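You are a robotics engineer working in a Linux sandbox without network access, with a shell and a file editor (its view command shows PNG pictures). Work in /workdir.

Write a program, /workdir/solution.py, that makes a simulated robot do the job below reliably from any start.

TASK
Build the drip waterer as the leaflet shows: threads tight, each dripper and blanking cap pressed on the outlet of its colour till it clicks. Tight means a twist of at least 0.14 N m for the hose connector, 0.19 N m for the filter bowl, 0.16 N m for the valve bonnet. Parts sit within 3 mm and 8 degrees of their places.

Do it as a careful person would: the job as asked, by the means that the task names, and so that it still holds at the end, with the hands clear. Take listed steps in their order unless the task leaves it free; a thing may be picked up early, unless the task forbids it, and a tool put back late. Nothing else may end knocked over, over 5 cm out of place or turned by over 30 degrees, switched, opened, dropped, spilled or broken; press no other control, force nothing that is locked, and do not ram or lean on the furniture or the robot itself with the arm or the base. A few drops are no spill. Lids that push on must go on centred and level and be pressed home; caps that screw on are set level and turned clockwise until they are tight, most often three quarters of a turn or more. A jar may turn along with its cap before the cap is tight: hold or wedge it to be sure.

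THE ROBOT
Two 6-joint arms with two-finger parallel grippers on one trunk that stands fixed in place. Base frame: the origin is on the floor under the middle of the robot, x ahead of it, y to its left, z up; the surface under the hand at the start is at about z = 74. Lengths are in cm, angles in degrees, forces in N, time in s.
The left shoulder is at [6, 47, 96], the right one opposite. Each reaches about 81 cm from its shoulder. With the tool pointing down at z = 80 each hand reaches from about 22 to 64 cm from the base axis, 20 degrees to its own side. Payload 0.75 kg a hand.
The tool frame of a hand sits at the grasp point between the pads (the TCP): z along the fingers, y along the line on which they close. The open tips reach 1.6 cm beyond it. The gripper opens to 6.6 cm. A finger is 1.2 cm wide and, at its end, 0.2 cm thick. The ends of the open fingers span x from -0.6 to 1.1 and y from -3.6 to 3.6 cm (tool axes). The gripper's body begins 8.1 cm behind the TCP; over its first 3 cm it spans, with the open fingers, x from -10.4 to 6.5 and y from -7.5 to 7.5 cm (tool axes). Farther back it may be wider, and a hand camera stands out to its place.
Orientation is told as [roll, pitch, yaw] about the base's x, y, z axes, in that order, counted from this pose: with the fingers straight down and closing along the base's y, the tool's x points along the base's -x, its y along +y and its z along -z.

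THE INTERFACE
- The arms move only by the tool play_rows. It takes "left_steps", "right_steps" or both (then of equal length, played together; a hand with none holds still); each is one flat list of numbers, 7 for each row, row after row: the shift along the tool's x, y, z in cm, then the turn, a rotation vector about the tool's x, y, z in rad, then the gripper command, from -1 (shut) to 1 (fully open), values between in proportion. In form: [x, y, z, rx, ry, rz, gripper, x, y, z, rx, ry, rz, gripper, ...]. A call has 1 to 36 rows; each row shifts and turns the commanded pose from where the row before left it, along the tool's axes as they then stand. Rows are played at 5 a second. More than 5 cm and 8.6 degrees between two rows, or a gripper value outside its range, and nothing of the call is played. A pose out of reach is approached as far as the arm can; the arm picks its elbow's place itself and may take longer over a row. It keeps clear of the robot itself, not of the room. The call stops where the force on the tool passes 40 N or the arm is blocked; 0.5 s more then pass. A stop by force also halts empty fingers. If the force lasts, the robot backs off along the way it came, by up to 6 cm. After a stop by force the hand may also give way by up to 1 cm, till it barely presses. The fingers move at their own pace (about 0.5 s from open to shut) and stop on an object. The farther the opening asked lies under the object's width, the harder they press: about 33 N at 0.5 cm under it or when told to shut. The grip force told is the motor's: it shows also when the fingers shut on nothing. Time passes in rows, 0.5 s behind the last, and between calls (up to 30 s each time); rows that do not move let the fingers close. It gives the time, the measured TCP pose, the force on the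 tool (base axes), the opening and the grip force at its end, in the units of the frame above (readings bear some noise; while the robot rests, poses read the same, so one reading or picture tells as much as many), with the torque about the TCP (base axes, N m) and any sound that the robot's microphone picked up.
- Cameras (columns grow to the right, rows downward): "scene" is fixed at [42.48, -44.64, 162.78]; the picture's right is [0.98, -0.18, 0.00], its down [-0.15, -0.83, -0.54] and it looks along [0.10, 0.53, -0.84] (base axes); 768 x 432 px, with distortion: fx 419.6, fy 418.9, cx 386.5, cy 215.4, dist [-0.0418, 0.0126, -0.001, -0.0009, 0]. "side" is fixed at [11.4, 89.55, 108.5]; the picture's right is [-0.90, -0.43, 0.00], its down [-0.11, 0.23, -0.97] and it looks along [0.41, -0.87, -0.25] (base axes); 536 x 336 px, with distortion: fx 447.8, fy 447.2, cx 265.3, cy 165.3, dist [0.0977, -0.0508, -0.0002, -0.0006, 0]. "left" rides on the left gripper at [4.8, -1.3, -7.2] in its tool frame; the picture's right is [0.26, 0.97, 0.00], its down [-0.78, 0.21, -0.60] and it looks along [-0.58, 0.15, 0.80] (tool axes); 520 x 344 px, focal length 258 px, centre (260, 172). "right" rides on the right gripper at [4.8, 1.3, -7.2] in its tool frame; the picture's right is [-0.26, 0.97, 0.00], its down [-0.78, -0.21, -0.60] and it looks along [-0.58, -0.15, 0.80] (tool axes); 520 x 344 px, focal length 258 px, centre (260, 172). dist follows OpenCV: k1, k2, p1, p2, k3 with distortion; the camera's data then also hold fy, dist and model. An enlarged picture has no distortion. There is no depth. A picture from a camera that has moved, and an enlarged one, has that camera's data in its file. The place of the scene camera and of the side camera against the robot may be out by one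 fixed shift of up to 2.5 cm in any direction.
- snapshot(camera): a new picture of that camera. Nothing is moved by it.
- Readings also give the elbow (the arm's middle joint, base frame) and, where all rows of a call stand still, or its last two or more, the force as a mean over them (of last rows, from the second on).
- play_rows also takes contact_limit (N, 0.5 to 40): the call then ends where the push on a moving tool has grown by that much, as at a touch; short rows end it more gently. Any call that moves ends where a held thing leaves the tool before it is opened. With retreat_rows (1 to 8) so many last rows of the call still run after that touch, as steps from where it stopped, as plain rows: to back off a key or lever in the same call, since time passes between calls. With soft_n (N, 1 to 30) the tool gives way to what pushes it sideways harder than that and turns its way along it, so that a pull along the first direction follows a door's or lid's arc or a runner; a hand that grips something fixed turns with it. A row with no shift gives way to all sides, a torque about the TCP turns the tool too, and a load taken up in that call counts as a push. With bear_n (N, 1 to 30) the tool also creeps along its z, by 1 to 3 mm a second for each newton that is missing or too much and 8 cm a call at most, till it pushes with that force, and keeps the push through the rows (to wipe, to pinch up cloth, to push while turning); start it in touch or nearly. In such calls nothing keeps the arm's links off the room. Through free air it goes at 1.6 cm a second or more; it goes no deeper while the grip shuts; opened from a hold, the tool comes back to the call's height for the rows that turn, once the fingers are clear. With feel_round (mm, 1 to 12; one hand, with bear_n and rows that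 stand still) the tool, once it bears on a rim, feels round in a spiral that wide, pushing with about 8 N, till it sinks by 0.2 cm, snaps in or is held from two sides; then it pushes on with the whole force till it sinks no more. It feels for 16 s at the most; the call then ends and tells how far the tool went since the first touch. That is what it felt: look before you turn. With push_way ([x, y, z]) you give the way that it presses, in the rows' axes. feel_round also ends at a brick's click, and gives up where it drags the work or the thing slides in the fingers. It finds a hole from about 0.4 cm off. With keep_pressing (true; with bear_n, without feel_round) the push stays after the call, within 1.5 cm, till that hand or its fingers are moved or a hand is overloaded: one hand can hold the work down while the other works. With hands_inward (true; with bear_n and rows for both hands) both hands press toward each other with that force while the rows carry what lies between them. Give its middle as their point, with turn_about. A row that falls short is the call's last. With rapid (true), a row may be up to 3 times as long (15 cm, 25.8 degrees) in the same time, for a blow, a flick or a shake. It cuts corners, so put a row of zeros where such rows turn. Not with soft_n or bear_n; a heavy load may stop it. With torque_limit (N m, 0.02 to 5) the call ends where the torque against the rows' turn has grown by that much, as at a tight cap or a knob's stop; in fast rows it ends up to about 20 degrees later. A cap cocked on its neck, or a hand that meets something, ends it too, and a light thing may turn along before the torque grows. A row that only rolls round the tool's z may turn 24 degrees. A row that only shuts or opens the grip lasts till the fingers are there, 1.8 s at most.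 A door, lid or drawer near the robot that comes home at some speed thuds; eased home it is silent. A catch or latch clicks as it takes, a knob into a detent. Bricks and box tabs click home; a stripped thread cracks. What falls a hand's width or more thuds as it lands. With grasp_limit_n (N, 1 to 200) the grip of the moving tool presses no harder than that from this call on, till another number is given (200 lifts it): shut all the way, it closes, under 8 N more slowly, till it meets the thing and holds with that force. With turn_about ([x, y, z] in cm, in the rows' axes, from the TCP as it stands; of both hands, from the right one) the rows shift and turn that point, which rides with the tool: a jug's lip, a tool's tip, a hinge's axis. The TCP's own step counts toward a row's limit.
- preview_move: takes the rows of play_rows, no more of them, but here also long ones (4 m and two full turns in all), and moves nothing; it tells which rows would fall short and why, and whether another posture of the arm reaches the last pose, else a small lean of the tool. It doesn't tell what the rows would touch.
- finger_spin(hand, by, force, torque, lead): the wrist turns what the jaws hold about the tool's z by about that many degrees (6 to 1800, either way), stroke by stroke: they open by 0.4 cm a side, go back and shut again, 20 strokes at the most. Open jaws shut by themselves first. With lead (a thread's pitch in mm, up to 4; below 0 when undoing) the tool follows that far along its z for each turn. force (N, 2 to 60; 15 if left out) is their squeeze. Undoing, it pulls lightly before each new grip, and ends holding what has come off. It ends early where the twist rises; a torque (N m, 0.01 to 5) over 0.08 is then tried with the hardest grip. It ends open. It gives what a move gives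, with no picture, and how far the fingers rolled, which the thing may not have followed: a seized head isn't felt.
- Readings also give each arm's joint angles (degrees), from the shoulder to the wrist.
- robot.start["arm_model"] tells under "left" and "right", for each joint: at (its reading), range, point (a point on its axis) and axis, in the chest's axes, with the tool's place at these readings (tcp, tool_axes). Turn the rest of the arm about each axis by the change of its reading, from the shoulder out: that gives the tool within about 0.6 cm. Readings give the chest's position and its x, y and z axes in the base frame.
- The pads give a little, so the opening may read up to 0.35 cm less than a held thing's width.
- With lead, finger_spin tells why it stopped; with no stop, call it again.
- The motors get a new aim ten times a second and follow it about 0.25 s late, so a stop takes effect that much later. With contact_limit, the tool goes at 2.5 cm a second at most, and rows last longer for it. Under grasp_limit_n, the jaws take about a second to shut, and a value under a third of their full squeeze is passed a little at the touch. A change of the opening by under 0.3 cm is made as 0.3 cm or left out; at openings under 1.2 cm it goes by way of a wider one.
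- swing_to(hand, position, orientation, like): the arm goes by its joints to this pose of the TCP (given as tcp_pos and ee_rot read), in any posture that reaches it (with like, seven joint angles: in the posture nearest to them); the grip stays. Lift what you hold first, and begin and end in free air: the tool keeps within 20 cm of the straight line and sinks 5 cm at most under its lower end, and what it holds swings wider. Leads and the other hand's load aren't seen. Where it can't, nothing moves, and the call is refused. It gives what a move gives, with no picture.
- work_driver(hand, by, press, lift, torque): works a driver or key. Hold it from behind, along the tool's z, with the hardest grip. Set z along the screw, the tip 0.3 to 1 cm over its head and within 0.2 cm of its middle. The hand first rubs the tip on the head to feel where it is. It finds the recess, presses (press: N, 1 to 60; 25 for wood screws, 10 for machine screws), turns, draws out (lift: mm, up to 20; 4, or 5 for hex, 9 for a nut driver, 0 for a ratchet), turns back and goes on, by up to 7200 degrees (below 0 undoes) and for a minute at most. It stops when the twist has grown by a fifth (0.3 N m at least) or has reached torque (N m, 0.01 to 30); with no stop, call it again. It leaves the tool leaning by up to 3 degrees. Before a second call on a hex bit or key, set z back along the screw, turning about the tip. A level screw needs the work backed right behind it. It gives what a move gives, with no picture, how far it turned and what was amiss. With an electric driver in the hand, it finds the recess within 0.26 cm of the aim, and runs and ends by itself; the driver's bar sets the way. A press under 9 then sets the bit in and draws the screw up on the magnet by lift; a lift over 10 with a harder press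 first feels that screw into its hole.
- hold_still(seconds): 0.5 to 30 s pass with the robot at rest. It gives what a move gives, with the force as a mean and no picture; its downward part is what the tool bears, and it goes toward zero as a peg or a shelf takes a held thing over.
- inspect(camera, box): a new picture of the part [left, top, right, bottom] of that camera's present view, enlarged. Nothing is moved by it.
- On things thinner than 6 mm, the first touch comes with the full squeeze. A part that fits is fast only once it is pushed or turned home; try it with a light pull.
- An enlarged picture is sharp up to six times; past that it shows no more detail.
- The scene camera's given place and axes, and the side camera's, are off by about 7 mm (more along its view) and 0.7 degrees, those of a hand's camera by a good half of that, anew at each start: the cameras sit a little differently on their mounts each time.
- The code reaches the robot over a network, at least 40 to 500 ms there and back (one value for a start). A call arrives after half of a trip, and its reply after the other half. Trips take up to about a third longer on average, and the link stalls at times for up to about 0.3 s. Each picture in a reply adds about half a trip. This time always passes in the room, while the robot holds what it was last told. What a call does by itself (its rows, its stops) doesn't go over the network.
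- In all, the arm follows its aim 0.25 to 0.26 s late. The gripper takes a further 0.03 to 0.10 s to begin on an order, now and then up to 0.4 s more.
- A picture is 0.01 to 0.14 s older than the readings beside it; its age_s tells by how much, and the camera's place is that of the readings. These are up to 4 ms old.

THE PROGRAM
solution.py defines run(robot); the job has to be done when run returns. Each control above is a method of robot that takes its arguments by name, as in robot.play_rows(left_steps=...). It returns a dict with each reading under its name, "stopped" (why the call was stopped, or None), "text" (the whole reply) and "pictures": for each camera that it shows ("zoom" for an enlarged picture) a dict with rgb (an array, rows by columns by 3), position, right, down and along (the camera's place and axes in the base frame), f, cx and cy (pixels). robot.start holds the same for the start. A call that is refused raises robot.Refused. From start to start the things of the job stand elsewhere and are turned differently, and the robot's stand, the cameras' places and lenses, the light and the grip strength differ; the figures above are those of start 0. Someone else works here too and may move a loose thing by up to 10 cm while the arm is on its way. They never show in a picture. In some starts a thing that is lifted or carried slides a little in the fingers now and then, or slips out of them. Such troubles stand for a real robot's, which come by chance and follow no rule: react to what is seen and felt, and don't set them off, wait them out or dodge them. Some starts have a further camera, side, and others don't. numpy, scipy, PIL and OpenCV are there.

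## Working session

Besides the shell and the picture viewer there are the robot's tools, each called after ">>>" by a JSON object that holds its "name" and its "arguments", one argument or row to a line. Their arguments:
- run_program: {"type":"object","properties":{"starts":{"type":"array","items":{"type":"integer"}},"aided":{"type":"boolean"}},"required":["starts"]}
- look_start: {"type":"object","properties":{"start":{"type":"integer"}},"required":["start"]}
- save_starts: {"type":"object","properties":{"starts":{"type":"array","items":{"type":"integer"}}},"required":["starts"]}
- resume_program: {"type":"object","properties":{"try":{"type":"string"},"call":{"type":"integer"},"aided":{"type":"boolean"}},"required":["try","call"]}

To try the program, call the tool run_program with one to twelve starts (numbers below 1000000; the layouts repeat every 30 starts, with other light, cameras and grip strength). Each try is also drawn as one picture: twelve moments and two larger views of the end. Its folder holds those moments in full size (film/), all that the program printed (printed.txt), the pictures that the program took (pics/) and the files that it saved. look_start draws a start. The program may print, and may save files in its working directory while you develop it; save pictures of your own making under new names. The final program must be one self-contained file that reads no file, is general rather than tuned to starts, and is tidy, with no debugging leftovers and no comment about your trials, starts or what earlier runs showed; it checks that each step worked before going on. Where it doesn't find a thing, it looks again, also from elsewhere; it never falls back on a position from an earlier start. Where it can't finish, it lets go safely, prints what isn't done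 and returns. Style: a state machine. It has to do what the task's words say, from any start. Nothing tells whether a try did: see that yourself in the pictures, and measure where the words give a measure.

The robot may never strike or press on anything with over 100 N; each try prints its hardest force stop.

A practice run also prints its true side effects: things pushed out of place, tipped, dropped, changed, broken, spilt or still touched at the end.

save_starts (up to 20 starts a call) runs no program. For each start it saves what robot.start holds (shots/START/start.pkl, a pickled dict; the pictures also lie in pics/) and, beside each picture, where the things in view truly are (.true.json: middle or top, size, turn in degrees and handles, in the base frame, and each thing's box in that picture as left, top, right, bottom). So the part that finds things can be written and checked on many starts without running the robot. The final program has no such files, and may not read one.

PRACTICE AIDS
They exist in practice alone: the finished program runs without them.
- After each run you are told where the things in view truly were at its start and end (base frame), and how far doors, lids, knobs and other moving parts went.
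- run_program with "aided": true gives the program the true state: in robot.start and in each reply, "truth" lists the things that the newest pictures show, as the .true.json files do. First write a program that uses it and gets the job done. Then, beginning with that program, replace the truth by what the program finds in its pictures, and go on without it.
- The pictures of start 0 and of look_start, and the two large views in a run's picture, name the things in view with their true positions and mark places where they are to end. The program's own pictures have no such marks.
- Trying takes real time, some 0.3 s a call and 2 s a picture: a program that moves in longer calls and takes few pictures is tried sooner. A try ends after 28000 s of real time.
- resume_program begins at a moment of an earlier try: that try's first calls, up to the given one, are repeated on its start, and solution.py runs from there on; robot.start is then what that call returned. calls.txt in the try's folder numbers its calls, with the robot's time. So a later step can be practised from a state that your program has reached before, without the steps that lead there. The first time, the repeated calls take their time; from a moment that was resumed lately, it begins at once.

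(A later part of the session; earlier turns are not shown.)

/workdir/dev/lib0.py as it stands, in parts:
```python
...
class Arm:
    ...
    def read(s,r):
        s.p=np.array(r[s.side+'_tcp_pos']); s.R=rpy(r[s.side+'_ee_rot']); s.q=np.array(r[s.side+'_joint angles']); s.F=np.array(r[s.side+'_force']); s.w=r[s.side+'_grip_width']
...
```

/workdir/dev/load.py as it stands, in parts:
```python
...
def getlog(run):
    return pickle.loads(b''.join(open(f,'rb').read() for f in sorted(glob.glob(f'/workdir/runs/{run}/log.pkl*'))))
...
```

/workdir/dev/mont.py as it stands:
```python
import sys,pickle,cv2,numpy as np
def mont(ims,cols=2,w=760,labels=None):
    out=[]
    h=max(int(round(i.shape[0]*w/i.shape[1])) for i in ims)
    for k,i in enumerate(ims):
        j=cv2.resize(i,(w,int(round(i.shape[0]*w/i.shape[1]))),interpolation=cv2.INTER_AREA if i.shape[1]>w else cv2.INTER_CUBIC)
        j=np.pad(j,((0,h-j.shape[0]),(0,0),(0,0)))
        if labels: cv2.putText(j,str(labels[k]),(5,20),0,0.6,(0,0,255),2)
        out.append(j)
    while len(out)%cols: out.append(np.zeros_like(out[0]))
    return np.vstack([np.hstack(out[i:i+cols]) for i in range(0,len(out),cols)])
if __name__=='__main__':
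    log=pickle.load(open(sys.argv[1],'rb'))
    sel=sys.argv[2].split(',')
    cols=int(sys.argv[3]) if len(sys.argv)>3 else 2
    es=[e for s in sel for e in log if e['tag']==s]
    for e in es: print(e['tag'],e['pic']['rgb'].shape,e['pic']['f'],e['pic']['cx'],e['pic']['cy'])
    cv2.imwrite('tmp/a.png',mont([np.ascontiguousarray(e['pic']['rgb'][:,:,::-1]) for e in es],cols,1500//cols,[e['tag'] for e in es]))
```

```bash
cd /workdir; cat src/b_shades.py src/g_search.py; cat dev/harness.py dev/trace.py dev/build.sh dev/load.py
```

```text
# ---------------------------------------------------------------- colours
# Colours are judged against that of the table's wood, which takes out the light and the camera's cast.

WOOD = np.array([195, 187, 174], np.float32)
HUES = {"red": (26, 8), "orange": (42, 9), "brass": (66, 13), "yellow": (76, 9), "green": (160, 22),
        "teal": (215, 14), "blue": (253, 13)}


def ramp(values, zero, one):
    return np.clip((values - zero) / (one - zero), 0, 1).astype(np.float32)


class Shades:
    """Tells for an array of colours how much each is like a named colour, from 0 to 1."""

    def __init__(self, colours, wood=WOOD):
        r, g, b = np.moveaxis(colours / wood, -1, 0)
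        total, self.light = r + g + b + 0.05, np.maximum(np.maximum(r, g), b)
        red, self.yellow = (r - g) / total, ((r + g) / 2 - b) / total
        self.hue, self.saturation = np.arctan2(self.yellow, red), np.hypot(red, self.yellow)
        self.plain = ramp(self.saturation, 0.17, 0.12)

    def roughly(self, colour, tolerance=2.0):
        """Likeness that holds in any light and shadow."""
        if colour not in HUES:
            return np.maximum(ramp(self.saturation, 0.24, 0.16), ramp(self.light, 0.25, 0.15))
        off = np.abs(wrap(self.hue - HUES[colour][0] * DEG)) / (HUES[colour][1] * DEG * tolerance)
        return ramp(off, 1.6, 0.7) * ramp(self.saturation, 0.09, 0.16) * ramp(self.light, 0.1, 0.25)

    def on_wood(self, scale):
        """Maps of likeness for a picture of the table with so many pixels to the cm."""
        light, yellow, plain = self.light, self.yellow, self.plain
        mean, square = (cv2.GaussianBlur(light ** power, (0, 0), 0.15 * scale) for power in (1, 2))
        speckle = np.sqrt(np.maximum(square - mean ** 2, 0))
        return {**{colour: self.roughly(colour, 1.0) for colour in HUES},
                "white": plain * ramp(light, 1.02, 1.17) * ramp(yellow, 0.01, -0.01),
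                "ivory": plain * ramp(light, 0.6, 0.9) * ramp(yellow, 0.03, 0.005),
                "pale": plain * ramp(light, 0.35, 0.6) * ramp(yellow, 0.012, -0.015) * ramp(speckle, 0.3, 0.18),
                "grey": plain * ramp(light, 0.35, 0.5) * ramp(yellow, -0.008, -0.028),
                "slate": plain * ramp(light, 0.15, 0.3) * ramp(light, 1.0, 0.78),
                "steel": plain * ramp(speckle, 0.05, 0.12) * ramp(yellow, 0.025, -0.005),
                "black": ramp(light, 0.85, 0.55),
                "hollow": ramp(light, 0.8, 0.55) * np.maximum(ramp(yellow, 0.05, 0.01), ramp(light, 0.3, 0.2)),
                "wood": ramp(self.saturation, 0.13, 0.09) * ramp(yellow, -0.035, -0.02)
                * ramp(light, 0.25, 0.4) * ramp(light, 1.3, 1.2)}


# ---------------------------------------------------------------- finding parts on the table

TABLE_AREA = np.array([[27.0, -55.0], [84.0, 68.0]])
LYING_COLOURS = dict.fromkeys(("white", "ivory", "pale", "slate", "hollow"), "grey")
SIGHT_RANGE, FAIR_SCORE, SURE_SCORE = 48.0, 1.08, 1.27


class TableView:
    """What a picture shows on the table."""

    def __init__(self, picture, room):
        self.picture, self.room, self.eye = picture, room, picture.pose[:3, 3]
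        picture.hidden = cv2.dilate(picture.hidden, np.ones((11, 11), np.uint8))
        self.scale = 0.8 * picture.f / (self.eye[2] - TABLE)
        self.maps = Shades(picture.colour, self.wood_colours()).on_wood(self.scale)

    def wood_colours(self):
        """The colour of the bare table about each pixel."""
        picture = self.picture
        rays = picture.rays(np.stack(np.meshgrid(*map(np.arange, picture.size)), -1)[::4, ::4]) @ picture.pose[:3, :3].T
        floor = self.eye + rays * (TABLE - self.eye[2]) / np.minimum(rays[..., 2:], -0.05)
        colours = picture.colour[::4, ::4]
        bare = (np.all((floor[..., :2] > TABLE_AREA[0]) & (floor[..., :2] < TABLE_AREA[1] - (12, 0)), axis=-1)
                & (picture.hidden[::4, ::4] == 0) & (plate_distance(self.room.manifold, floor) > 1) & (colours.max(-1) > 70))
        typical = np.median(colours[bare], axis=0) if bare.sum() > 20 else WOOD
        shades = Shades(colours, typical)
        share = (bare & (shades.saturation < 0.07) & (shades.light > 0.45)).astype(np.float32)[..., None]
        sums = cv2.GaussianBlur(np.dstack([colours * share, share]), (0, 0), 0.6 * self.scale)
        return cv2.resize((sums[..., :3] + 0.003 * typical) / (sums[..., 3:] + 0.003), picture.size)

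    def pixels(self, points):
        return self.picture.project(apply(inverse(self.picture.pose), points))

    def past_manifold(self, points):
        local, eye = (apply(inverse(self.room.manifold), a) for a in (points.reshape(-1, 3), self.eye))
        free = unblocked(local, eye, self.room.mounted_cylinders()) & ~hits_box(local, eye, *PLATE)
        return free.reshape(points.shape[:-1])

    def match(self, kind, feet, axis):
        """For a part on each of these feet, along the axis: the share of it in view, and how well the colours fit."""
        sight = unit(self.eye - feet - kind.height / 2 * axis)
        slope, lying = sight @ axis, abs(axis[2]) < 0.7
        toward = unit(sight - np.outer(slope, axis))
        axes = np.stack([toward, np.cross(axis, toward), np.broadcast_to(axis, toward.shape)], 1)
        halo = kind.halo - lying * 0.35 * np.sign(kind.halo[:, :1]) * UP
        halos = halo * np.where(slope[:, None, None] < 0, (-1, 1, 1), 1)
        points = feet[:, None] + np.concatenate([kind.skin @ axes, halos @ axes], 1)
        pixels, count = self.pixels(points), len(kind.skin)
        seen = self.picture.shows(pixels) & (self.past_manifold(points) if len(feet) < 20 else True)
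        facing = np.stack([np.sqrt(1 - slope ** 2), slope * (not lying), -slope * (not lying)], 1)
        areas = np.maximum(facing, 0) @ kind.skin_areas.T
        weights, likeness = areas * seen[:, :count], np.zeros(areas.shape)
        *colours, key = [LYING_COLOURS.get(colour, colour) if lying else colour for colour in (*kind.skin_colours, kind.key)]
        colours = np.array(colours)
        for colour in set(colours):
            likeness[:, colours == colour] = sample(self.maps[colour], pixels[:, :count][:, colours == colour])

        def mean(values, by):
            return (values * by).sum(1) / np.maximum(by.sum(1), 1e-6)

        fill = (mean(likeness, weights) + mean(likeness, weights * (colours == key))) / 2
        spill, wood = (mean(sample(self.maps[colour], pixels[:, count:]), seen[:, count:]) for colour in (key, "wood"))
        return weights.sum(1) / areas.sum(1), fill - spill - 0.8 * np.maximum(0.8 - wood, 0)

    def candidates(self, kind, postures):
        """The places where the colours speak most for a part of this kind, each with the best of the postures."""
        spots = np.stack(np.meshgrid(*[np.arange(*span, 0.3) for span in TABLE_AREA.T], [TABLE]), -1).reshape(-1, 3)
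        spots = spots[np.linalg.norm(spots - self.eye, axis=1) < SIGHT_RANGE + 5]
        key = LYING_COLOURS.get(kind.key, kind.key) if len(postures) > 1 else kind.key
        top = apply(postures[0], kind.hull())[:, 2].max() * UP
        soft = cv2.GaussianBlur(self.maps[key] * (self.picture.hidden == 0), (0, 0), 0.5 * kind.radius * self.scale)
        middles = self.pixels(spots + 0.6 * top).clip(-9, 1000)
        spots = spots[np.all((middles > -9) & (middles < self.picture.size + 9), axis=1)
                      & (soft[tuple(np.clip(middles, 0, self.picture.size - 1).astype(int).T[::-1])] > 0.15)]
        spots = spots[(plate_distance(self.room.manifold, spots) > kind.radius - 0.5) & self.past_manifold(spots + 0.8 * top)]
        if not len(spots):
            return
        shares, scores = np.stack([np.hstack([self.match(kind, some + posture[:3, 3], posture[:3, 2])
                                              for some in np.array_split(spots, 1 + len(spots) // 3000)])
                                   for posture in postures], 1)
        scores = np.where(shares > 0.4, scores - 0.1 * (1 - shares), 0)
        for _ in range(5):
            posture, spot = np.unravel_index(scores.argmax(), scores.shape)
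            if scores.max() < 0.4:
                return
            scores[:, np.linalg.norm(spots - spots[spot], axis=1) < 1.8 * kind.radius] = 0
            yield shifted(postures[posture], spots[spot])

    def share_and_fit(self, kind, pose):
        return np.ravel(self.match(kind, pose[None, :3, 3], pose[:3, 2]))

    def in_plain_view(self, part):
        """Whether the picture is bound to show the part, if it is there."""
        outline = self.outline(part)
        return (norm(part.middle - self.eye) < 0.8 * SIGHT_RANGE and self.share_and_fit(part.kind, part.pose)[0] > 0.97
                and not any(cv2.intersectConvexConvex(outline, self.outline(other))[0] > 0.1 * cv2.contourArea(outline)
                            for other in self.room.loose if norm(other.middle - part.middle) > 1.5))

    def outline(self, part):
        return cv2.convexHull(self.pixels(apply(part.pose, part.kind.hull())).astype(np.float32))

    def parts(self):
        """The parts whose colours and edges the picture bears out; of two that explain the same, the better."""
        picture, found = self.picture, []
        for kind in self.room.unmounted():
            for postures in kind.postures if kind in self.room.upset else kind.postures[:1]:
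                for guess in self.candidates(kind, postures):
                    pose, support = fit_resting(picture, kind, guess, 0.2)
                    share, fit = self.share_and_fit(kind, pose)
                    part = Loose(kind, kind.resting(pose), fit + support + kind.allowance * (pose[2, 2] > 0.7))
                    clear = share > (0.7 if kind.key in HUES else 0.85) and norm(pose[:3, 3] - self.eye) < SIGHT_RANGE
                    if part.score > FAIR_SCORE:
                        found.append((part, self.outline(part), clear))

        def outdone(part, outline):
            for other, shape, _ in found:
                common = cv2.intersectConvexConvex(outline, shape)[0]
                lead = other.score - part.score + 0.25 * (common < 0.4 * cv2.contourArea(shape))
                if common > 0.55 * cv2.contourArea(outline) and lead > 0:
                    return True
            return False

        return [part for part, outline, clear in found if clear and not outdone(part, outline)]


def outlet_kinds(rings):
    """The kind of part for each outlet, by the colours seen on the rings."""
    kinds = {**DRIPPERS, "white": CAP}
    likeness = [{colour: Shades(np.reshape(ring, (-1, 3))).roughly(colour).sum() / max(len(ring), 1) for colour in kinds}
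                for ring in rings]
    best = max(itertools.permutations([*kinds, "white"]),
               key=lambda colours: sum(ring[colour] for ring, colour in zip(likeness, colours)))
    return [kinds[colour] for colour in best]

# ================================================================ DEV HARNESS
import pickle, time, traceback
np.set_printoptions(precision=2, suppress=True, linewidth=220)
LOG = []
def note(tag, **kw): LOG.append(dict(kind='note', tag=tag, n=SPY.count, **kw))
def extra(r): return [l for l in r['text'].split('\n') if not l.startswith(('left_','right_','chest','time','left joints','right joints'))]
class Spy:
    def __init__(s, robot):
        s.r = robot; s.start = robot.start; s.Refused = robot.Refused; s.count = 0; s.truth = robot.start.get('truth'); s.tag=''; s.time=0
    def __getattr__(s, name):
        f = getattr(s.r, name)
        def call(**kw):
            r = f(**kw); s.count += 1; s.time=r.get('time_s',s.time)
            if r.get('truth'): s.truth = r['truth']
            pics = {k: {**p, 'rgb': cv2.imencode('.png', np.ascontiguousarray(p['rgb']))[1]} for k, p in (r.get('pictures') or {}).items()}
            LOG.append(dict(kind=name, n=s.count, tag=s.tag, kw={k: v for k, v in kw.items()}, r={k: v for k, v in r.items() if k != 'pictures'}, pics=pics))
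            return r
        return call
def manT(truth):
    m = [t for t in truth if t['name'] == 'drip manifold'][0]
    return on_table(m['centre'][0], m['centre'][1], m['yaw'] * DEG)
def thing(name, truth=None):
    return [t for t in (truth or SPY.truth) if t['name'] == name]
def zoom_on(cam, X, half, tag):
    c = cams()[cam]; d = np.array(X, float) - c['position']; z = d @ c['along']
    u = c['cx'] + c['f'] * (d @ c['right']) / z; v = c['cy'] + c['f'] * (d @ c['down']) / z; h = half * c['f'] / z
    H, W = c['rgb'].shape[:2]; u = np.clip(u, h * 1.6, W - h * 1.6); v = np.clip(v, h, H - h)
    SPY.tag = tag; r = SPY.inspect(camera=cam, box=[int(u - 1.6 * h), int(v - h), int(u + 1.6 * h), int(v + h)]); SPY.tag = ''
    return r
def run(robot):
    global SPY
    SPY = Spy(robot)
    try: main(SPY)
    except Exception: traceback.print_exc()
    finally:
        b = pickle.dumps(LOG); M = 35000000
        for k in range(0, len(b), M): open('log.pkl' + ('.%d' % (k // M) if k else ''), 'wb').write(b[k:k + M])
import base64, zlib, io
class _P(pickle.Pickler):
    def persistent_id(s, o):
        if o is SPY: return 'spy'
        if isinstance(o, Kind): return 'kind:' + o.name
        if isinstance(o, type) and globals().get(o.__name__) is o and o.__module__ == Spy.__module__: return o.__name__
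class _U(pickle.Unpickler):
    def persistent_load(s, i): return SPY if i == 'spy' else [k for k in LEFT_KINDS + RIGHT_KINDS if k.name == i[5:]][0] if i.startswith('kind:') else globals()[i]
def checkpoint(tag, obj):
    b = io.BytesIO(); _P(b).dump(obj); LOG.append(dict(kind='check', tag=tag, n=SPY.count, blob=base64.b64encode(zlib.compress(b.getvalue())).decode(), truth=SPY.truth, cams=cams()))
def cams(): return globals().get('CAMS') or {k: {**p, 'rgb': np.zeros(p['rgb'].shape[:2] + (0,))} for k, p in SPY.start['pictures'].items()}
def restore():
    SPY.count = RESUME['n']; SPY.truth = pickle.loads(RESUME['truth']); globals()['CAMS'] = pickle.loads(RESUME['cams'])
    return _U(io.BytesIO(zlib.decompress(base64.b64decode(RESUME['blob'])))).load()
# ---- tracing
def _where(job, name):
    ts = [t for t in (SPY.truth or []) if t['name'] == name]
    return ts
def P(*a):
    with open('trace.txt', 'a') as f: print('%4d %3d' % (SPY.time, SPY.count), *a, file=f)
    if str(a[0]) in ('!!', 'LYING'): print('%d' % SPY.count, ' '.join(map(str, a))[:110], flush=True)
def _wrap_state(name):
    f = getattr(Job, name)
    def g(self):
        SPY.tag = name + ' ' + (self.part.kind.name if self.part else ''); SPY.job = self
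        if name in CHECK: checkpoint(SPY.tag, (self, name))
        try: nxt = f(self)
        except (Dropped, Obstructed, GiveUp, SPY.Refused) as e: P('!!', SPY.tag, type(e).__name__, str(e)[:110]); raise
        info = ''
        if name == 'choose' and nxt.__name__ == 'approach': info = '%s -> %s tilt %d az %d at %s' % (self.part.kind.name, 'seat' if self.step else self.spot[:2], angle_between(self.grip[:3, 2], -UP) / DEG + .5, wrap(heading(self.place[:, 0]) - self.arm_for(self.part.kind).bearing(self.place[:3, 3])) / DEG, self.place[:2, 3])
        if name == 'take' and self.held is not None: info = 'w %.2f held-plan %s' % (self.arm.width, (self.grip @ self.arm.camera @ self.held)[:3, 3])
        if name in ('align', 'insert') and self.held is not None and self.step: H = self.grip @ self.arm.camera @ self.held; info = 'foot %s inhand %s %s F %s' % (self.foot() - np.append(self.step.seat[:2], self.step.rest), H[:3, 3], (H[:2, 2] / DEG).round(1), self.arm.force.round())
        if name == 'calibrate': SAY.append([s.kind.name[:3] for s in sorted(self.steps[6:], key=lambda s: (-s.seat[1], s.seat[0]))])
        if name in ('relocate', 'calibrate'): info = 'M %s %.1f lack %.1f' % (self.room.manifold[:2, 3], heading(self.room.manifold[:, 0]) / DEG, reach_lacking(self.room.manifold, self.arms, [s.seat for s in self.steps]))
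        P(name, '>', nxt.__name__ if nxt else None, info, *SAY); SAY.clear()
        if STOP(self, name): return None
        return nxt
    g.__name__ = name; setattr(Job, name, g)
SAY = []; CHECK = ('choose', 'align', 'insert', 'press', 'screw', 'check', 'after_drop', 'after_bump'); STOP = lambda job, name: False
for _n in 'calibrate survey examine look_again choose pull relocate approach take set_down carry align look_wider insert press screw check recheck after_drop after_bump finish'.split() + globals().get('MORE_STATES', []):
    if hasattr(Job, _n): _wrap_state(_n)
_photo = Arm.photograph
def _photograph(self, box=None):
    p = _photo(self, box); note('pose', side=self.side, pose=self.pose, cam=self.camera, w=self.width, M=SPY.job.room.manifold, mounted=[(k.name, s) for k, s in SPY.job.room.mounted]); return p
Arm.photograph = _photograph
_fit = fit_part
def fit_part(picture, kind, guess, modes):
    T, s = _fit(picture, kind, guess, modes)
    if not globals().get('_QUIET'): note('fit', kind_=kind.name, guess=guess, modes=modes, T=T, s=s, cam=picture.pose); SAY.append('s%.2f' % s)
    return T, s
_fm = fit_manifold
def fit_manifold(*a, **k):
    r = _fm(*a, **k); SAY.append('m%d/%d' % r[2:]); return r
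_settle = Arm.settle
def _st(self, goal, point=(0, 0, 0), **k):
    n = SPY.count; _settle(self, goal, point, **k); SAY.append('set%d:%.2f' % (SPY.count - n, norm(self.miss(goal, point)[:2])))
Arm.settle = _st
_bear = Arm.bear
def _b(self, f):
    try: _bear(self, f)
    finally: SAY.append('F%d/%d%s' % (self.force[2], norm(self.force[:2]), '*' * self.snapped))
Arm.bear = _b
_comb = Arm.comb
def _c(self, point, level, width):
    n = SPY.count; f0 = SPY.job.foot() - SPY.job.step.seat; _comb(self, point, level, width); f1 = SPY.job.foot() - SPY.job.step.seat
    R = rot_z(heading(SPY.job.room.manifold[:, 0]) - self.bearing(self.pose[:3, 3])); SAY.append('comb%d %s>%s' % (SPY.count - n - 1, R @ f0, R @ f1))
Arm.comb = _c
_push = Arm.push
def _p(self, *a, **k):
    r = _push(self, *a, **k)
    if k.get('roll', 0) > 0: SAY.append('%s%.2f' % ('|' if 'torque_limit' in k else '', self.twist) + ('' if r else '!'))
    return r
Arm.push = _p
_ss = Job.see_seated
def _s2(self, *a):
    r = _ss(self, *a); SAY.append('seen %s' % r); return r
Job.see_seated = _s2
_upd = Room.update
def _u(self, view):
    n = len(SAY); r = _upd(self, view); del SAY[n:]
    SAY.extend('%s%s@%d,%d:%.2f' % ('+' if p in self.loose else '-', p.kind.name.replace('dripper', '').split()[-1], *p.middle[:2], p.score) for p in r); SAY.append('/'); return r
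Room.update = _u
_parts = TableView.parts
def _pp(self):
    globals()['_QUIET'] = True
    try: return _parts(self)
    finally: globals()['_QUIET'] = False
TableView.parts = _pp
_fp = fit_posture
def fit_posture(pictures, part):
    globals()['_QUIET'] = True
    try: T, s = _fp(pictures, part)
    finally: globals()['_QUIET'] = False
    SAY.append('%s %d views s%.2f tilt %d h%d at %s truth %s' % (part.kind.name, len(pictures), s, angle_between(T[:3, 2], UP) / DEG + .5, heading(T[:, 2]) / DEG, apply(T, part.kind.height / 2 * UP), [(t['centre'], t['tilt']) for t in (SPY.truth or []) if t['name'] == part.kind.name]))
    note('posture', kind_=part.kind.name, pose=part.pose, T=T, s=s); return T, s
def main(robot):
    if 'RESUME' in globals():
        job, name = restore(); job.arm.update({**job.arm.reply}); state = getattr(job, name); job.calibrate, first = (lambda: (job.__dict__.pop('calibrate'), state)[1]), 0
        SPY.job = job; job.run()
    else: job = SPY.job = Job(robot); job.run()
    print('left:', len(job.steps), {k: v for k, v in job.counts.items() if isinstance(k, str)})
#!/bin/bash
# build.sh [extra files...]: src + extras -> solution.py
cd /workdir; cat src/*.py "$@" > solution.py; python3 -m py_compile solution.py && wc -l solution.py
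import glob,pickle,sys,time
import numpy as np
np.set_printoptions(precision=2,suppress=True,linewidth=220)
for _f in sorted(glob.glob('/workdir/src/*.py')): exec(compile(open(_f).read(),_f,'exec'))
sys.path.insert(0,'/workdir/dev')
from mont import mont
def manT(truth):
    m=[t for t in truth if t['name']=='drip manifold'][0]
    return on_table(m['centre'][0],m['centre'][1],m['yaw']*DEG)
def dots(im,px,col,k=1,r=1):
    for p in np.reshape(px,(-1,2)):
        if np.all(np.abs(p)<5000): cv2.circle(im,tuple(np.int32(np.round(((p+.5)*k-.5)*8))),int(r*8),col,-1,cv2.LINE_AA,3)
def bgr(p,k=1,g=1):
    im=cv2.resize(p.rgb[:,:,::-1],None,fx=k,fy=k,interpolation=cv2.INTER_CUBIC)
    return np.ascontiguousarray((255*(im/255.)**g).astype(np.uint8))
def plot(series,w=500,h=330,title=''):
    im=np.full((h,w,3),255,np.uint8);A=np.vstack([np.c_[x,y] for x,y in series]);lo,hi=A.min(0),A.max(0);lo,hi=lo-.05*(hi-lo)-1e-9,hi+.05*(hi-lo)+1e-9
    P=lambda a:np.c_[(a[:,0]-lo[0])/(hi[0]-lo[0])*w,(hi[1]-a[:,1])/(hi[1]-lo[1])*h]
    o=P(np.zeros((1,2)))[0].clip(-9,5000).astype(int);cv2.line(im,(o[0],0),(o[0],h),(200,200,200));cv2.line(im,(0,o[1]),(w,o[1]),(200,200,200))
    cols=[(255,0,0),(0,160,0),(0,0,255),(200,0,200),(0,160,200),(200,160,0),(0,0,0),(120,120,120)]
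    for k,(x,y) in enumerate(series): dots(im,P(np.c_[x,y]),cols[k%8],r=2)
    cv2.putText(im,f'{title} x[{lo[0]:.2f},{hi[0]:.2f}] y[{lo[1]:.2f},{hi[1]:.2f}]',(3,14),0,.45,(0,0,0));cv2.rectangle(im,(0,0),(w-1,h-1),(0,0,0));return im
def getlog(run):
    return pickle.loads(b''.join(open(f,'rb').read() for f in sorted(glob.glob(f'/workdir/runs/{run}/log.pkl*'))))
def pdata(e):
    p=list(e['pics'].values())[0];return {**p,'rgb':cv2.imdecode(p['rgb'],1)}
def readT(r,side): return frame(Rotation.from_euler('xyz',r[side+'_ee_rot'],degrees=True).as_matrix()@TOOL_DOWN,r[side+'_tcp_pos'])
SH={'left':np.array([6,47,96.]),'right':np.array([6,-47,96.])}
def save(ims,cols=3,w=500,labels=None,name='a'): cv2.imwrite(f'/workdir/tmp/{name}.png',mont(ims,cols,w,labels))
import base64,zlib,io
class _U(pickle.Unpickler):
    def persistent_load(s,i): return None if i=='spy' else KIND[i[5:]] if i.startswith('kind:') else globals()[i]
def unblob(e): return _U(io.BytesIO(zlib.decompress(base64.b64decode(e['blob'])))).load()
import json
def layout(n):
    T={}
    for f in glob.glob(f'/workdir/shots/{n%30}/pics/*.true.json'):
        d=json.load(open(f))
        for t in (d if isinstance(d,list) else d.get('things',d.get('truth'))): T[(t['name'],round(t['centre'][0]),round(t['centre'][1]))]=t
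    return list(T.values())
KIND={k.name:k for k in LEFT_KINDS+RIGHT_KINDS}
def shots(run):
    """(entry, Picture with true-ish pose, pose note) for each tagged hand picture"""
    log=getlog(run);out=[]
    for e,n in zip(log,log[1:]+[{}]):
        if e.get('pics') and n.get('kind')=='note' and n['tag']=='look': n=log[log.index(n)+1] if False else [x for x in log if x['kind']=='note' and x['tag']=='pose' and x['n']==e['n']][:1];n=n[0] if isinstance(n,list) and n else (n or {})
        if e.get('pics') and n.get('kind')=='note' and n['tag']=='pose': out.append((e,n))
    return out
def picture_of(e,n):
    p=Picture(pdata(e));p.pose=n['pose']@n['cam']
    for side in(-1,1): p.hide(apply(inverse(n['cam']),(FINGER+(0,n['w']/2,0))*(1,side,1)),0.02)
    return p
def overlay(p,kind,pose,size=390,marks=True,half=None):
    c=apply(pose,[0,0,kind.height/2]);u=p.project(c);h=(half or np.hypot(kind.radius,kind.height/2)*1.15)*p.f/c[2];k=size/(2*h)
    A=np.array([[k,0,size/2-k*u[0]],[0,k,size/2-k*u[1]]]);im=cv2.warpAffine(p.rgb[:,:,::-1],A,(size,size),flags=cv2.INTER_CUBIC)
    pts,_=visible_edges(p,kind,pose);dots(im,p.project(apply(pose,pts))@A[:,:2].T+A[:,2],(255,0,255),r=1)
    return im
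```

```bash
cd /workdir; cat tmp/hy.py tmp/mk.py tmp/mk2.py tmp/sp.py dev/resume.py; ls -la data; df -h /workdir | tail -1
```

```text
exec(open('/workdir/dev/load.py').read())
D=pickle.load(open('data/held.pkl','rb'))
def agreement(p,kind,pose):
    points,tangents=visible_edges(p,kind,pose)
    if len(points)<10: return 0,0
    region,corner,scale=window(p,kind,pose,0.1);field=edge_field(p.tones[region],scale)
    soft=cv2.GaussianBlur(field,(0,0),max(0.035*scale,0.5));px=p.project(apply(pose,points))[None];along=unit(p.project(apply(pose,points+0.01*tangents))[None]-px);found=sample(soft,px-corner)
    m=(found[...,0]*(along[...,1]**2-along[...,0]**2)-2*found[...,1]*along.prod(-1))[0]
    return m.mean(),(m>0.2).mean()
def tipped(kind,a):
    pv=frame(None,(kind.tips+0.6)*UP);return pv@frame(rot_y(a*DEG))@inverse(pv)
if __name__=='__main__':
  R=collections.defaultdict(list)
  for i,d in enumerate(D):
    k=KIND[d['fits'][0]['kind_']];f=d['fits'][0]
    if d['t']['tilt']>3 or ('dripper' in k.name and i%3): continue
    p=picture_of(d['e'],d['n']);T,s=fit_part(p,k,f['guess'],f['modes']);right=(s,*agreement(p,k,T));wrong=[]
    for a in(-24,-12,12,24):
        T2,s2=fit_part(p,k,T@tipped(k,a),held_modes(k))
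        if angle_between(T2[:3,2],T[:3,2])>7*DEG: wrong.append((s2,*agreement(p,k,T2)))
    R[k.name.split()[-1],d['e']['tag'].split()[0]].append((right,np.max(wrong,0)))
  for k in sorted(R):
    a=np.array(R[k]);print('%-10s %-7s'%k,len(a),'right mean',a[:,0].mean(0),'min',a[:,0].min(0),'wrong mean',a[:,1].mean(0),'max',a[:,1].max(0),'least margin',(a[:,0]-a[:,1]).min(0))
exec(open('/workdir/dev/load.py').read())
import os
D=[]
for run in sorted(os.listdir('runs')):
    if run[:3] not in sys.argv[1:]: continue
    log=getlog(run);P={};F={}
    for x in log:
        if x['kind']=='note' and x['tag']=='fit' and x['kind_']=='valve spring': F.setdefault(x['n'],[]).append(x)
        if x['kind']=='note' and x['tag']=='pose': P[x['n']]=x
    for e in log:
        if e['kind']=='inspect' and 'valve spring' in e['tag'] and e['n'] in F:
            t={t['name']:t for t in e['r']['truth']};nxt=[P[k] for k in sorted(P) if k>e['n']][:1]
            D.append(dict(run=run,e={k:e[k] for k in('n','tag','pics')},n=P[e['n']],fits=F[e['n']],s=t.get('valve spring'),p=t.get('valve piston'),m=t.get('drip manifold')))
pickle.dump(D,open('data/spring.pkl','wb'));print(len(D),collections.Counter(d['e']['tag'] for d in D));print(D[3]['s'])
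exec(open('/workdir/dev/load.py').read())
import os
D=[]
for run in sorted(os.listdir('runs')):
    if run[:3] not in sys.argv[1:]: continue
    log=getlog(run);P={};F={};seen=set()
    for x in log:
        if x['kind']=='note' and x['tag']=='fit': F.setdefault(x['n'],[]).append(x)
        if x['kind']=='note' and x['tag']=='pose': P[x['n']]=x
    for e in log:
        if e.get('pics') and e['n'] in F and e['n'] in P and e['tag'].split()[0] in('align','insert','check') and 'spring' not in e['tag']:
            f=F[e['n']][0];W=f['cam']@f['T'];k=KIND[f['kind_']];ts=[t for t in e['r']['truth'] if t['name']==k.name]
            if not ts: continue
            t=min(ts,key=lambda t:norm(np.array(t['centre'])-W[:3,3]))
            if e['tag'] in seen and t['tilt']<6: continue
            seen.add(e['tag']);D.append(dict(run=run,e={k:e[k] for k in('n','tag','pics')},n=P[e['n']],fits=F[e['n']],t=t))
pickle.dump(D,open('data/held.pkl','wb'));print(len(D),sum(d['t']['tilt']>5 for d in D))
exec(open('/workdir/dev/load.py').read())
D=pickle.load(open('data/spring.pkl','rb'))
def truth(d):
    seat=apply(d['n']['M'],(PORTS['valve'][0],0,SEAT_Z+1.7));return seat+np.array(d['s']['centre'])-d['p']['centre']
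H=[d for d in D if d['e']['tag'].split()[0] in('align','insert') and d['p'] and d['p']['tilt']<2 and d['s']]
def evaluate(S,verbose=False,W=(1.5,1,1.2,3,1)):
    R=collections.defaultdict(list)
    for d in S:
        p=picture_of(d['e'],d['n']);f=d['fits'][0];T,s=fit_part(p,SPRING,f['guess'],held_modes(SPRING)*np.transpose([W]));d['T']=T
        Wd=f['cam']@T;err=apply(Wd,SPRING.height/2*UP)-truth(d);ray=unit(truth(d)-f['cam'][:3,3]);side=unit(np.cross(UP,ray));up=np.cross(ray,side)
        tilt=angle_between(Wd[:3,2],UP)/DEG;R[d['run'][-3:]].append([err@ray,err@side,err@up,tilt-d['s']['tilt'],s,*DBG])
        if verbose: print(d['run'][-3:],d['e']['n'],np.array(R[d['run'][-3:]][-1]),d['s']['tilt'])
    return R
if __name__=='__main__':
    t=time.time();S=[d for d in H if d['s']['tilt']<14];R=evaluate(S);print(len(S),(time.time()-t)/len(S))
    for k,a in R.items(): a=np.array(a);print(k,len(a),a.mean(0),a.std(0)[:4],a[:,4].min().round(2))
    print(np.mean([np.mean(a,0) for a in R.values()],0),np.std([np.mean(a,0) for a in R.values()],0))
    evaluate([d for d in H if d['s']['tilt']>=7],True)
import sys,pickle,glob
log=pickle.loads(b''.join(open(f,'rb').read() for f in sorted(glob.glob(f'/workdir/runs/{sys.argv[1]}/log.pkl*'))));cs=[e for e in log if e['kind']=='check']
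if len(sys.argv)<3: print([(i,e['tag'],e['n']) for i,e in enumerate(cs)]);sys.exit()
e=cs[int(sys.argv[2])] if sys.argv[2].lstrip('-').isdigit() else [e for e in cs if e['tag']==sys.argv[2]][-1]
open('/workdir/tmp/resume.py','w').write('RESUME = '+repr(dict(n=e['n'],blob=e['blob'],truth=pickle.dumps(e['truth']),cams=pickle.dumps(e['cams'])))+'\n');print(e['tag'],'call',e['n'])
total 903268
drwxr-xr-x  2 agent agent      4096 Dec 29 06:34 .
drwxr-xr-x 14 agent agent      4096 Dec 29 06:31 ..
-rw-r--r--  1 agent agent  27039483 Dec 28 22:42 022_start11.pkl
-rw-r--r--  1 agent agent  14339118 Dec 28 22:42 022_start2.pkl
-rw-r--r--  1 agent agent  28488729 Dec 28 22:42 022_start26.pkl
-rw-r--r--  1 agent agent  31079156 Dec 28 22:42 022_start8.pkl
-rw-r--r--  1 agent agent  33820043 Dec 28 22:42 023_start11.pkl
-rw-r--r--  1 agent agent  11457461 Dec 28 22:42 023_start2.pkl
-rw-r--r--  1 agent agent  32203647 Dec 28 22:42 023_start26.pkl
-rw-r--r--  1 agent agent  19205204 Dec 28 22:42 023_start8.pkl
-rw-r--r--  1 agent agent  31750754 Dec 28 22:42 024_start0.pkl
-rw-r--r--  1 agent agent  29212368 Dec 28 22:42 024_start1.pkl
-rw-r--r--  1 agent agent  26869658 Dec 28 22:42 024_start10.pkl
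-rw-r--r--  1 agent agent  22864795 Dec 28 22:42 024_start3.pkl
-rw-r--r--  1 agent agent  19021428 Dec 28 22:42 024_start4.pkl
-rw-r--r--  1 agent agent  22570467 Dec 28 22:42 024_start6.pkl
-rw-r--r--  1 agent agent  32876391 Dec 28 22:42 024_start7.pkl
-rw-r--r--  1 agent agent  29966142 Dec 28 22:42 024_start9.pkl
-rw-r--r--  1 agent agent  30339881 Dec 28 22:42 025_start12.pkl
-rw-r--r--  1 agent agent  33130229 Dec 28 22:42 025_start13.pkl
-rw-r--r--  1 agent agent  34695750 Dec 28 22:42 025_start15.pkl
-rw-r--r--  1 agent agent  31820231 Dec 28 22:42 025_start16.pkl
-rw-r--r--  1 agent agent  29838611 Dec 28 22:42 025_start17.pkl
-rw-r--r--  1 agent agent  19477020 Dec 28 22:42 025_start18.pkl
-rw-r--r--  1 agent agent  38499265 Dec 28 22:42 025_start21.pkl
-rw-r--r--  1 agent agent  34425022 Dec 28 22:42 025_start24.pkl
-rw-r--r--  1 agent agent  31555843 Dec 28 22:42 025_start34.pkl
-rw-r--r--  1 agent agent  27952511 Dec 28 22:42 025_start37.pkl
-rw-r--r--  1 agent agent 150648110 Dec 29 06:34 held.pkl
-rw-r--r--  1 agent agent  49733664 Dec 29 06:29 spring.pkl
/dev/vda        252G  6.6G   75G   9% /
```

```bash
cd /workdir; grep -n "" runs/035_start187/trace.txt | tail -32 | cut -c1-230; echo; tail -5 runs/035_start187/printed.txt
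```

```text
86:1505 830 check > tick_off  m132/174 s0.80 seen [-0.04  0.12 -0.11]
87:1505 830 choose > look_again 
88:1505 830 look_again > relocate 
89:1523 841 relocate > choose M [44.11  8.  ] -70.8 lack -0.2 m147/263 m203/304 m177/222
90:1523 841 choose > survey 
91:1535 848 survey > choose  / +blue@72,-15:1.79 /
92:1535 848 choose > examine 
93:1554 860 examine > choose  blue dripper 2 views s0.83 tilt 0 h0 at [ 72.77 -15.63  75.55] truth [([71.7, -16.4, 75.5], 0)]
94:1554 860 choose > look_again 
95:1554 860 look_again > relocate 
96:1579 870 relocate > choose M [44.11  8.01] -70.8 lack -0.2 m138/264 m204/305 m172/223
97:1579 870 choose > survey 
98:1590 877 survey > choose  / +blue@72,-15:1.74 /
99:1590 877 choose > examine 
100:1610 889 examine > choose  blue dripper 2 views s0.86 tilt 0 h0 at [ 72.79 -15.62  75.55] truth [([71.7, -16.4, 75.5], 0)]
101:1610 889 choose > look_again 
102:1610 889 look_again > relocate 
103:1634 899 relocate > choose M [44.12  8.01] -70.8 lack -0.2 m149/266 m207/304 m169/218
104:1634 899 choose > survey 
105:1645 906 survey > choose  / +blue@72,-15:1.77 /
106:1645 906 choose > examine 
107:1665 918 examine > choose  blue dripper 2 views s0.84 tilt 0 h0 at [ 72.77 -15.62  75.55] truth [([71.7, -16.4, 75.5], 0)]
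108:1665 918 choose > look_again 
109:1665 918 look_again > relocate 
110:1688 928 relocate > choose M [44.12  8.  ] -70.8 lack -0.2 m145/265 m203/304 m178/223
111:1688 928 choose > survey 
112:1700 935 survey > choose  / +blue@72,-15:1.83 /
113:1700 935 choose > examine 
114:1719 947 examine > choose  blue dripper 2 views s0.83 tilt 0 h0 at [ 72.76 -15.57  75.55] truth [([71.7, -16.4, 75.5], 0)]
115:1719 947 choose > look_again 
116:1719 947 !! look_again blue dripper GiveUp there is no way to take the blue dripper
117:1732 950 finish > None 

947 !! look_again blue dripper GiveUp there is no way to take the blue dripper
Not finished: there is no way to take the blue dripper. Not done: blue dripper, blanking cap, blanking cap.
left: 3 {'states': 125, 'surveys': 5, 'moves': 6, 'pulls': 2}
```

```bash
cd /workdir; awk '$2>=1100 && $2<=1300' runs/035_start204/trace.txt | cut -c1-240 | head -30; echo; awk '$2>=400 && $2<=520' runs/035_start179/trace.txt | cut -c1-240 | head -20; echo;  awk '$2>=190 && $2<=260' runs/035_start175/trace.txt | cut -c1-240 | head -10
```

```text
1756 1105 survey > choose  / / / / / / / / / / /
1756 1105 choose > survey 
1790 1123 survey > choose  / / / / / +spring@36,22:1.73 /
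1790 1123 choose > examine 
1830 1150 examine > choose  valve spring 4 views s0.81 tilt 90 h-156 at [36.26 22.71 74.71] truth [([36.7, 22.3, 74.7], 90)]
1830 1150 choose > approach valve spring -> [49. 42.] tilt 42 az 61 at [37.13 23.1 ]
1858 1162 approach > take  / s0.86
1876 1170 take > set_down w 0.00 held-plan [-0.43 -0.    0.  ] set2:0.03
1877 1172 !! set_down valve spring Dropped the fingers are empty
1885 1176 after_drop > choose  +spring@36,22:1.62 /
1885 1176 choose > examine 
1924 1203 examine > choose  valve spring 4 views s0.76 tilt 90 h22 at [36.19 22.8  74.71] truth [([36.7, 22.4, 74.7], 90)]
1924 1203 choose > approach valve spring -> [49. 42.] tilt 116 az 62 at [35.31 22.44]
1952 1215 approach > take  / s0.75
1971 1224 !! take valve spring Obstructed stopped in row 1 (left hand): the force on the tool passed its limit at 55 N (the readings are from after the 
1975 1226 after_bump > relocate  set3:0.04
1988 1236 relocate > choose M [44.4  11.88] -111.0 lack -0.5 m171/221 m191/275 m120/157
1988 1236 choose > approach valve spring -> [49. 42.] tilt 116 az 62 at [35.31 22.44]
2005 1247 approach > take  / s0.79
2027 1257 !! take valve spring Obstructed stopped in row 1 (left hand): the force on the tool passed its limit at 54 N (the readings are from after the 
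2031 1259 after_bump > relocate  set4:0.09
2044 1269 relocate > choose M [44.41 11.88] -111.0 lack -0.5 m172/229 m211/288 m119/158
2044 1269 choose > approach valve spring -> [49. 42.] tilt 116 az 62 at [35.31 22.44]
2060 1280 approach > take  / s0.80
2080 1289 !! take valve spring Obstructed stopped in row 1 (left hand): the force on the tool passed its limit at 58 N (the readings are from after the 
2084 1291 after_bump > relocate  set3:0.10

 576 411 survey > choose  / / / / / +spring@32,18:1.53 /
 576 411 choose > examine 
 611 438 examine > choose  valve spring 4 views s0.70 tilt 90 h-47 at [32.33 18.58 74.71] truth [([32.4, 18.7, 74.7], 90)]
 611 438 choose > approach valve spring -> [53. 44.] tilt 104 az 0 at [31.68 19.28]
 635 450 approach > take  / s0.65
 642 456 !! take valve spring Obstructed stopped in row 1 (left hand): the force on the tool passed its limit at 46 N (the readings are from after the 
 646 458 after_bump > relocate  set1:0.02
 657 468 relocate > choose M [43.86 10.03] -90.9 lack -0.7 m170/200 m140/176 m155/174
 657 468 choose > approach valve spring -> [53. 44.] tilt 104 az 0 at [31.68 19.28]
 669 479 approach > take  / s0.69
 680 487 take > set_down w 1.38 held-plan [ 0.24  0.05 -0.  ] set2:0.07
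 703 504 set_down > choose  s0.68 s0.70 s0.71 set1:0.21
 703 504 choose > examine 

 405 225 !! screw filter bowl Obstructed out of reach
 408 227 after_bump > relocate  set4:0.01 |0.07 |0.07 |0.04 |-0.29! 0.26 0.33 0.41 0.35 0.35 0.43 0.34 0.68 0.67
 421 237 relocate > choose M [45.73 10.5 ] -104.1 lack -0.2 m170/219 m188/238 m121/142
 421 237 choose > recheck 
 424 240 recheck > tick_off  m90/132 s0.85 seen [-0.   -0.05  0.01]
 424 240 choose > approach valve piston -> seat tilt 20 az 9 at [63.88 37.7 ]
 438 249 approach > take  / s0.95
 459 259 take > carry w 1.70 held-plan [ 0.05 -0.    0.14] set5:0.12
```

```bash
cd /workdir; cat > tmp/q.py <<'E'
exec(open('/workdir/dev/load.py').read())
def calls(run,a,b):
    for e in getlog(run):
        if a<=e['n']<=b and 'r' in e:
            r=e['r'];s='left' if 'left_steps' in e['kw'] or e['kw'].get('camera')=='left' else 'right'
            if s+'_tcp_pos' in r: print(e['n'],e['kind'][:5],len(e['kw'].get(s+'_steps',[]))//7,r[s+'_tcp_pos'],r[s+'_ee_rot'],r[s+'_force'],r[s+'_grip_width'],np.array(r.get(s+'_joint angles',r.get(s+'_joint_angles',[]))).round(),[l[:150] for l in r['text'].split('\n') if not l.startswith(('left_','right_','chest','time','left joints','right joints'))][:2] if r['stopped'] or 'out of' in r['text'] else '')
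calls(sys.argv[1],int(sys.argv[2]),int(sys.argv[3]))
E
python3 tmp/q.py 035_start204 1162 1172; python3 tmp/q.py 035_start204 1215 1225;python3 tmp/q.py 035_start179 450 457; python3 tmp/q.py 035_start175 221 226; head -30 runs/035_start187/trace.txt | cut -c1-200 | grep -n "survey\|calib\|pull\|reloc"
```

```text
1163 play_ 9 [34.52, 19.95, 76.97] [-0.5, -47.1, 17.0] [1.4, -2.8, 2.3] 2.74 [ 65.  34.   0. 121. -75.  48. 146.] 
1164 play_ 9 [34.53, 19.87, 76.78] [0.0, -46.8, 16.6] [1.0, -2.8, 2.8] 2.74 [ 65.  34.   0. 121. -75.  48. 145.] 
1165 play_ 4 [34.32, 20.18, 75.36] [0.1, -46.8, 16.9] [-7.8, 7.0, 16.3] 2.62 [ 65.  36.   0. 121. -76.  48. 149.] 
1166 play_ 1 [34.32, 20.17, 75.34] [-0.1, -47.1, 17.0] [-9.4, 8.2, 20.8] 2.59 [ 65.  36.   0. 121. -77.  48. 149.] 
1167 play_ 1 [34.32, 20.16, 75.32] [-0.3, -47.3, 17.3] [-13.3, 8.3, 27.0] 2.56 [ 65.  37.   0. 121. -77.  48. 150.] 
1168 play_ 1 [34.32, 20.16, 75.32] [-0.3, -47.3, 17.3] [-14.4, 11.4, 29.6] 2.56 [ 65.  37.   0. 121. -77.  48. 150.] 
1169 play_ 2 [34.44, 19.83, 75.31] [-0.6, -47.4, 16.8] [-12.4, 4.3, 27.0] 1.78 [ 65.  37.   0. 120. -78.  48. 150.] 
1170 play_ 2 [34.57, 19.96, 77.83] [-0.2, -47.8, 16.5] [3.1, -6.9, -7.0] 0.0 [ 65.  32.   0. 121. -75.  49. 145.] 
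1171 play_ 1 [34.56, 19.99, 77.84] [-0.1, -47.8, 16.5] [2.4, -6.4, -6.7] 0.0 [ 65.  32.   0. 122. -75.  49. 145.] 
1216 play_ 9 [35.15, 20.46, 77.45] [-1.5, -26.5, 16.4] [-0.3, 1.4, 2.7] 2.74 [ 54.  26.   0. 120. -50.  33. 113.] 
1217 play_ 9 [35.21, 20.12, 77.52] [-1.9, -27.0, 16.5] [1.6, -1.4, 3.8] 2.74 [ 55.  26.   0. 120. -50.  33. 114.] 
1218 play_ 9 [35.19, 20.38, 77.39] [-1.7, -26.4, 16.8] [0.1, 0.4, 2.6] 2.74 [ 54.  26.   0. 120. -49.  33. 113.] 
1219 play_ 4 [35.1, 20.47, 75.86] [-1.4, -26.4, 16.5] [-1.1, 1.0, 8.0] 2.71 [ 54.  29.   0. 120. -52.  31. 116.] 
1220 play_ 1 [35.1, 20.42, 75.85] [-1.6, -26.6, 16.6] [-4.6, 4.7, 13.4] 2.63 [ 54.  29.   0. 120. -53.  31. 117.] 
1221 play_ 1 [35.1, 20.43, 75.84] [-1.6, -26.6, 16.6] [-5.0, 3.7, 17.6] 2.64 [ 54.  29.   0. 120. -53.  31. 117.] 
1222 play_ 1 [35.12, 20.4, 75.82] [-1.7, -26.7, 16.7] [-10.7, 7.1, 24.8] 2.6 [ 54.  29.   0. 120. -53.  31. 117.] 
1223 play_ 2 [35.13, 20.29, 75.82] [-1.8, -27.0, 16.1] [-8.6, 7.0, 26.3] 2.35 [ 55.  29.   0. 120. -54.  31. 118.] 
1224 play_ 2 [35.01, 20.75, 75.92] [-0.9, -26.9, 16.9] [1.6, -2.7, -1.5] 3.28 [ 55.  29.   0. 120. -53.  32. 117.] ['stops so far: 1, the hardest at 55 N', 'stopped in row 1 (left hand): the force on the tool passed its limit at 55 N (the readings are from after the stop); the commanded pose is now the mea']
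1225 play_ 2 [35.03, 20.77, 75.93] [-0.9, -27.0, 17.1] [0.0, 2.5, 0.7] 3.88 [ 55.  29.   0. 120. -53.  32. 117.] 
451 play_ 9 [32.2, 18.62, 77.41] [13.2, -14.0, -48.7] [0.9, -0.5, 3.4] 2.7 [ 55.  23.   0. 123. -36.  26.  39.] 
452 play_ 4 [32.09, 18.74, 76.08] [13.2, -13.6, -48.9] [-3.3, 1.0, 9.1] 2.69 [ 55.  26.   0. 123. -38.  24.  41.] 
453 play_ 1 [32.09, 18.73, 76.07] [13.3, -13.6, -49.1] [-8.0, 6.2, 16.4] 2.69 [ 55.  26.   0. 123. -38.  24.  41.] 
454 play_ 1 [32.09, 18.71, 76.07] [13.5, -13.7, -49.3] [-9.8, 9.5, 25.4] 2.66 [ 55.  26.   0. 123. -38.  24.  42.] 
455 play_ 1 [32.09, 18.7, 76.06] [13.7, -13.8, -49.3] [-14.9, 12.3, 32.0] 2.64 [ 55.  26.   0. 123. -39.  24.  42.] 
456 play_ 2 [31.93, 18.58, 76.01] [13.7, -13.9, -49.6] [-2.8, 0.9, 8.7] 2.26 [ 55.  26.   0. 123. -40.  24.  43.] ['stops so far: 1, the hardest at 46 N', 'stopped in row 1 (left hand): the force on the tool passed its limit at 46 N (the readings are from after the stop); the commanded pose is now the mea']
457 play_ 2 [32.11, 18.74, 76.11] [13.9, -13.9, -49.6] [-0.4, 4.4, 4.5] 2.78 [ 55.  26.   0. 123. -40.  24.  42.] 
221 play_ 1 [47.16, 19.19, 84.67] [2.5, 4.1, -8.8] [0.8, -0.8, 0.1] 4.58 [34. 39.  0. 73. -0. 73. 26.] 
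222 play_ 1 [47.16, 19.19, 84.67] [2.5, 4.2, -9.5] [0.4, -2.0, 1.4] 4.58 [34. 39.  0. 73. -0. 73. 25.] 
223 play_ 1 [47.19, 19.18, 84.67] [2.2, 4.2, -11.5] [1.9, -1.6, -0.1] 4.58 [34. 39.  0. 73. -0. 73. 23.] 
224 play_ 1 [47.21, 19.17, 84.67] [2.2, 4.2, -11.8] [-4.4, 2.1, -0.2] 4.58 [34. 39.  0. 73. -0. 73. 22.] 
225 play_ 2 [47.25, 19.18, 84.66] [2.3, 4.1, -11.8] [-2.1, 1.7, 0.9] 5.38 [34. 39.  0. 73. -0. 73. 22.] ["left hand out of reach, approached as far as the arm can: row 1 (row 1: the arm can't take that pose from this posture; short by 0.0 cm and 3.0 degree"]
226 play_ 2 [47.2, 19.22, 84.69] [2.4, 4.3, -11.8] [-5.3, 3.5, -1.2] 5.98 [34. 39.  0. 73. -1. 73. 22.] 
1: 112  65 calibrate > choose M [59.91 11.61] -84.8 lack 11.9 m100/126 m167/220 m231/313 m184/236 m226/274 m229/306 m245/308 m214/261 m192/245 m200/244 m139/164 m162/191 m153/170 m170/198 m189/217 m98/1
2: 112  65 choose > survey 
3: 137  78 survey > choose  +bowl@39,49:1.81 +spring@62,41:1.76 +connector@57,33:1.75 +screen@48,38:1.67 +bonnet@46,54:1.58 / +piston@69,34:1.70 / +cap@53,-22:1.71 +cap@50,-13:1.65 +green@62,-26:1.64 / 
8: 186 106 choose > pull 
9: 229 126 pull > relocate  set2:0.11 m128/137 F-8/14
10: 244 137 relocate > choose M [52.91  8.97] -79.5 lack 5.6 m201/220 m140/164 m203/225
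11: 244 137 choose > pull 
12: 279 155 pull > relocate  set2:0.08 m125/137 F-11/11
13: 295 166 relocate > choose M [45.08  7.45] -73.0 lack -0.2 m208/228 m151/170 m201/222
```

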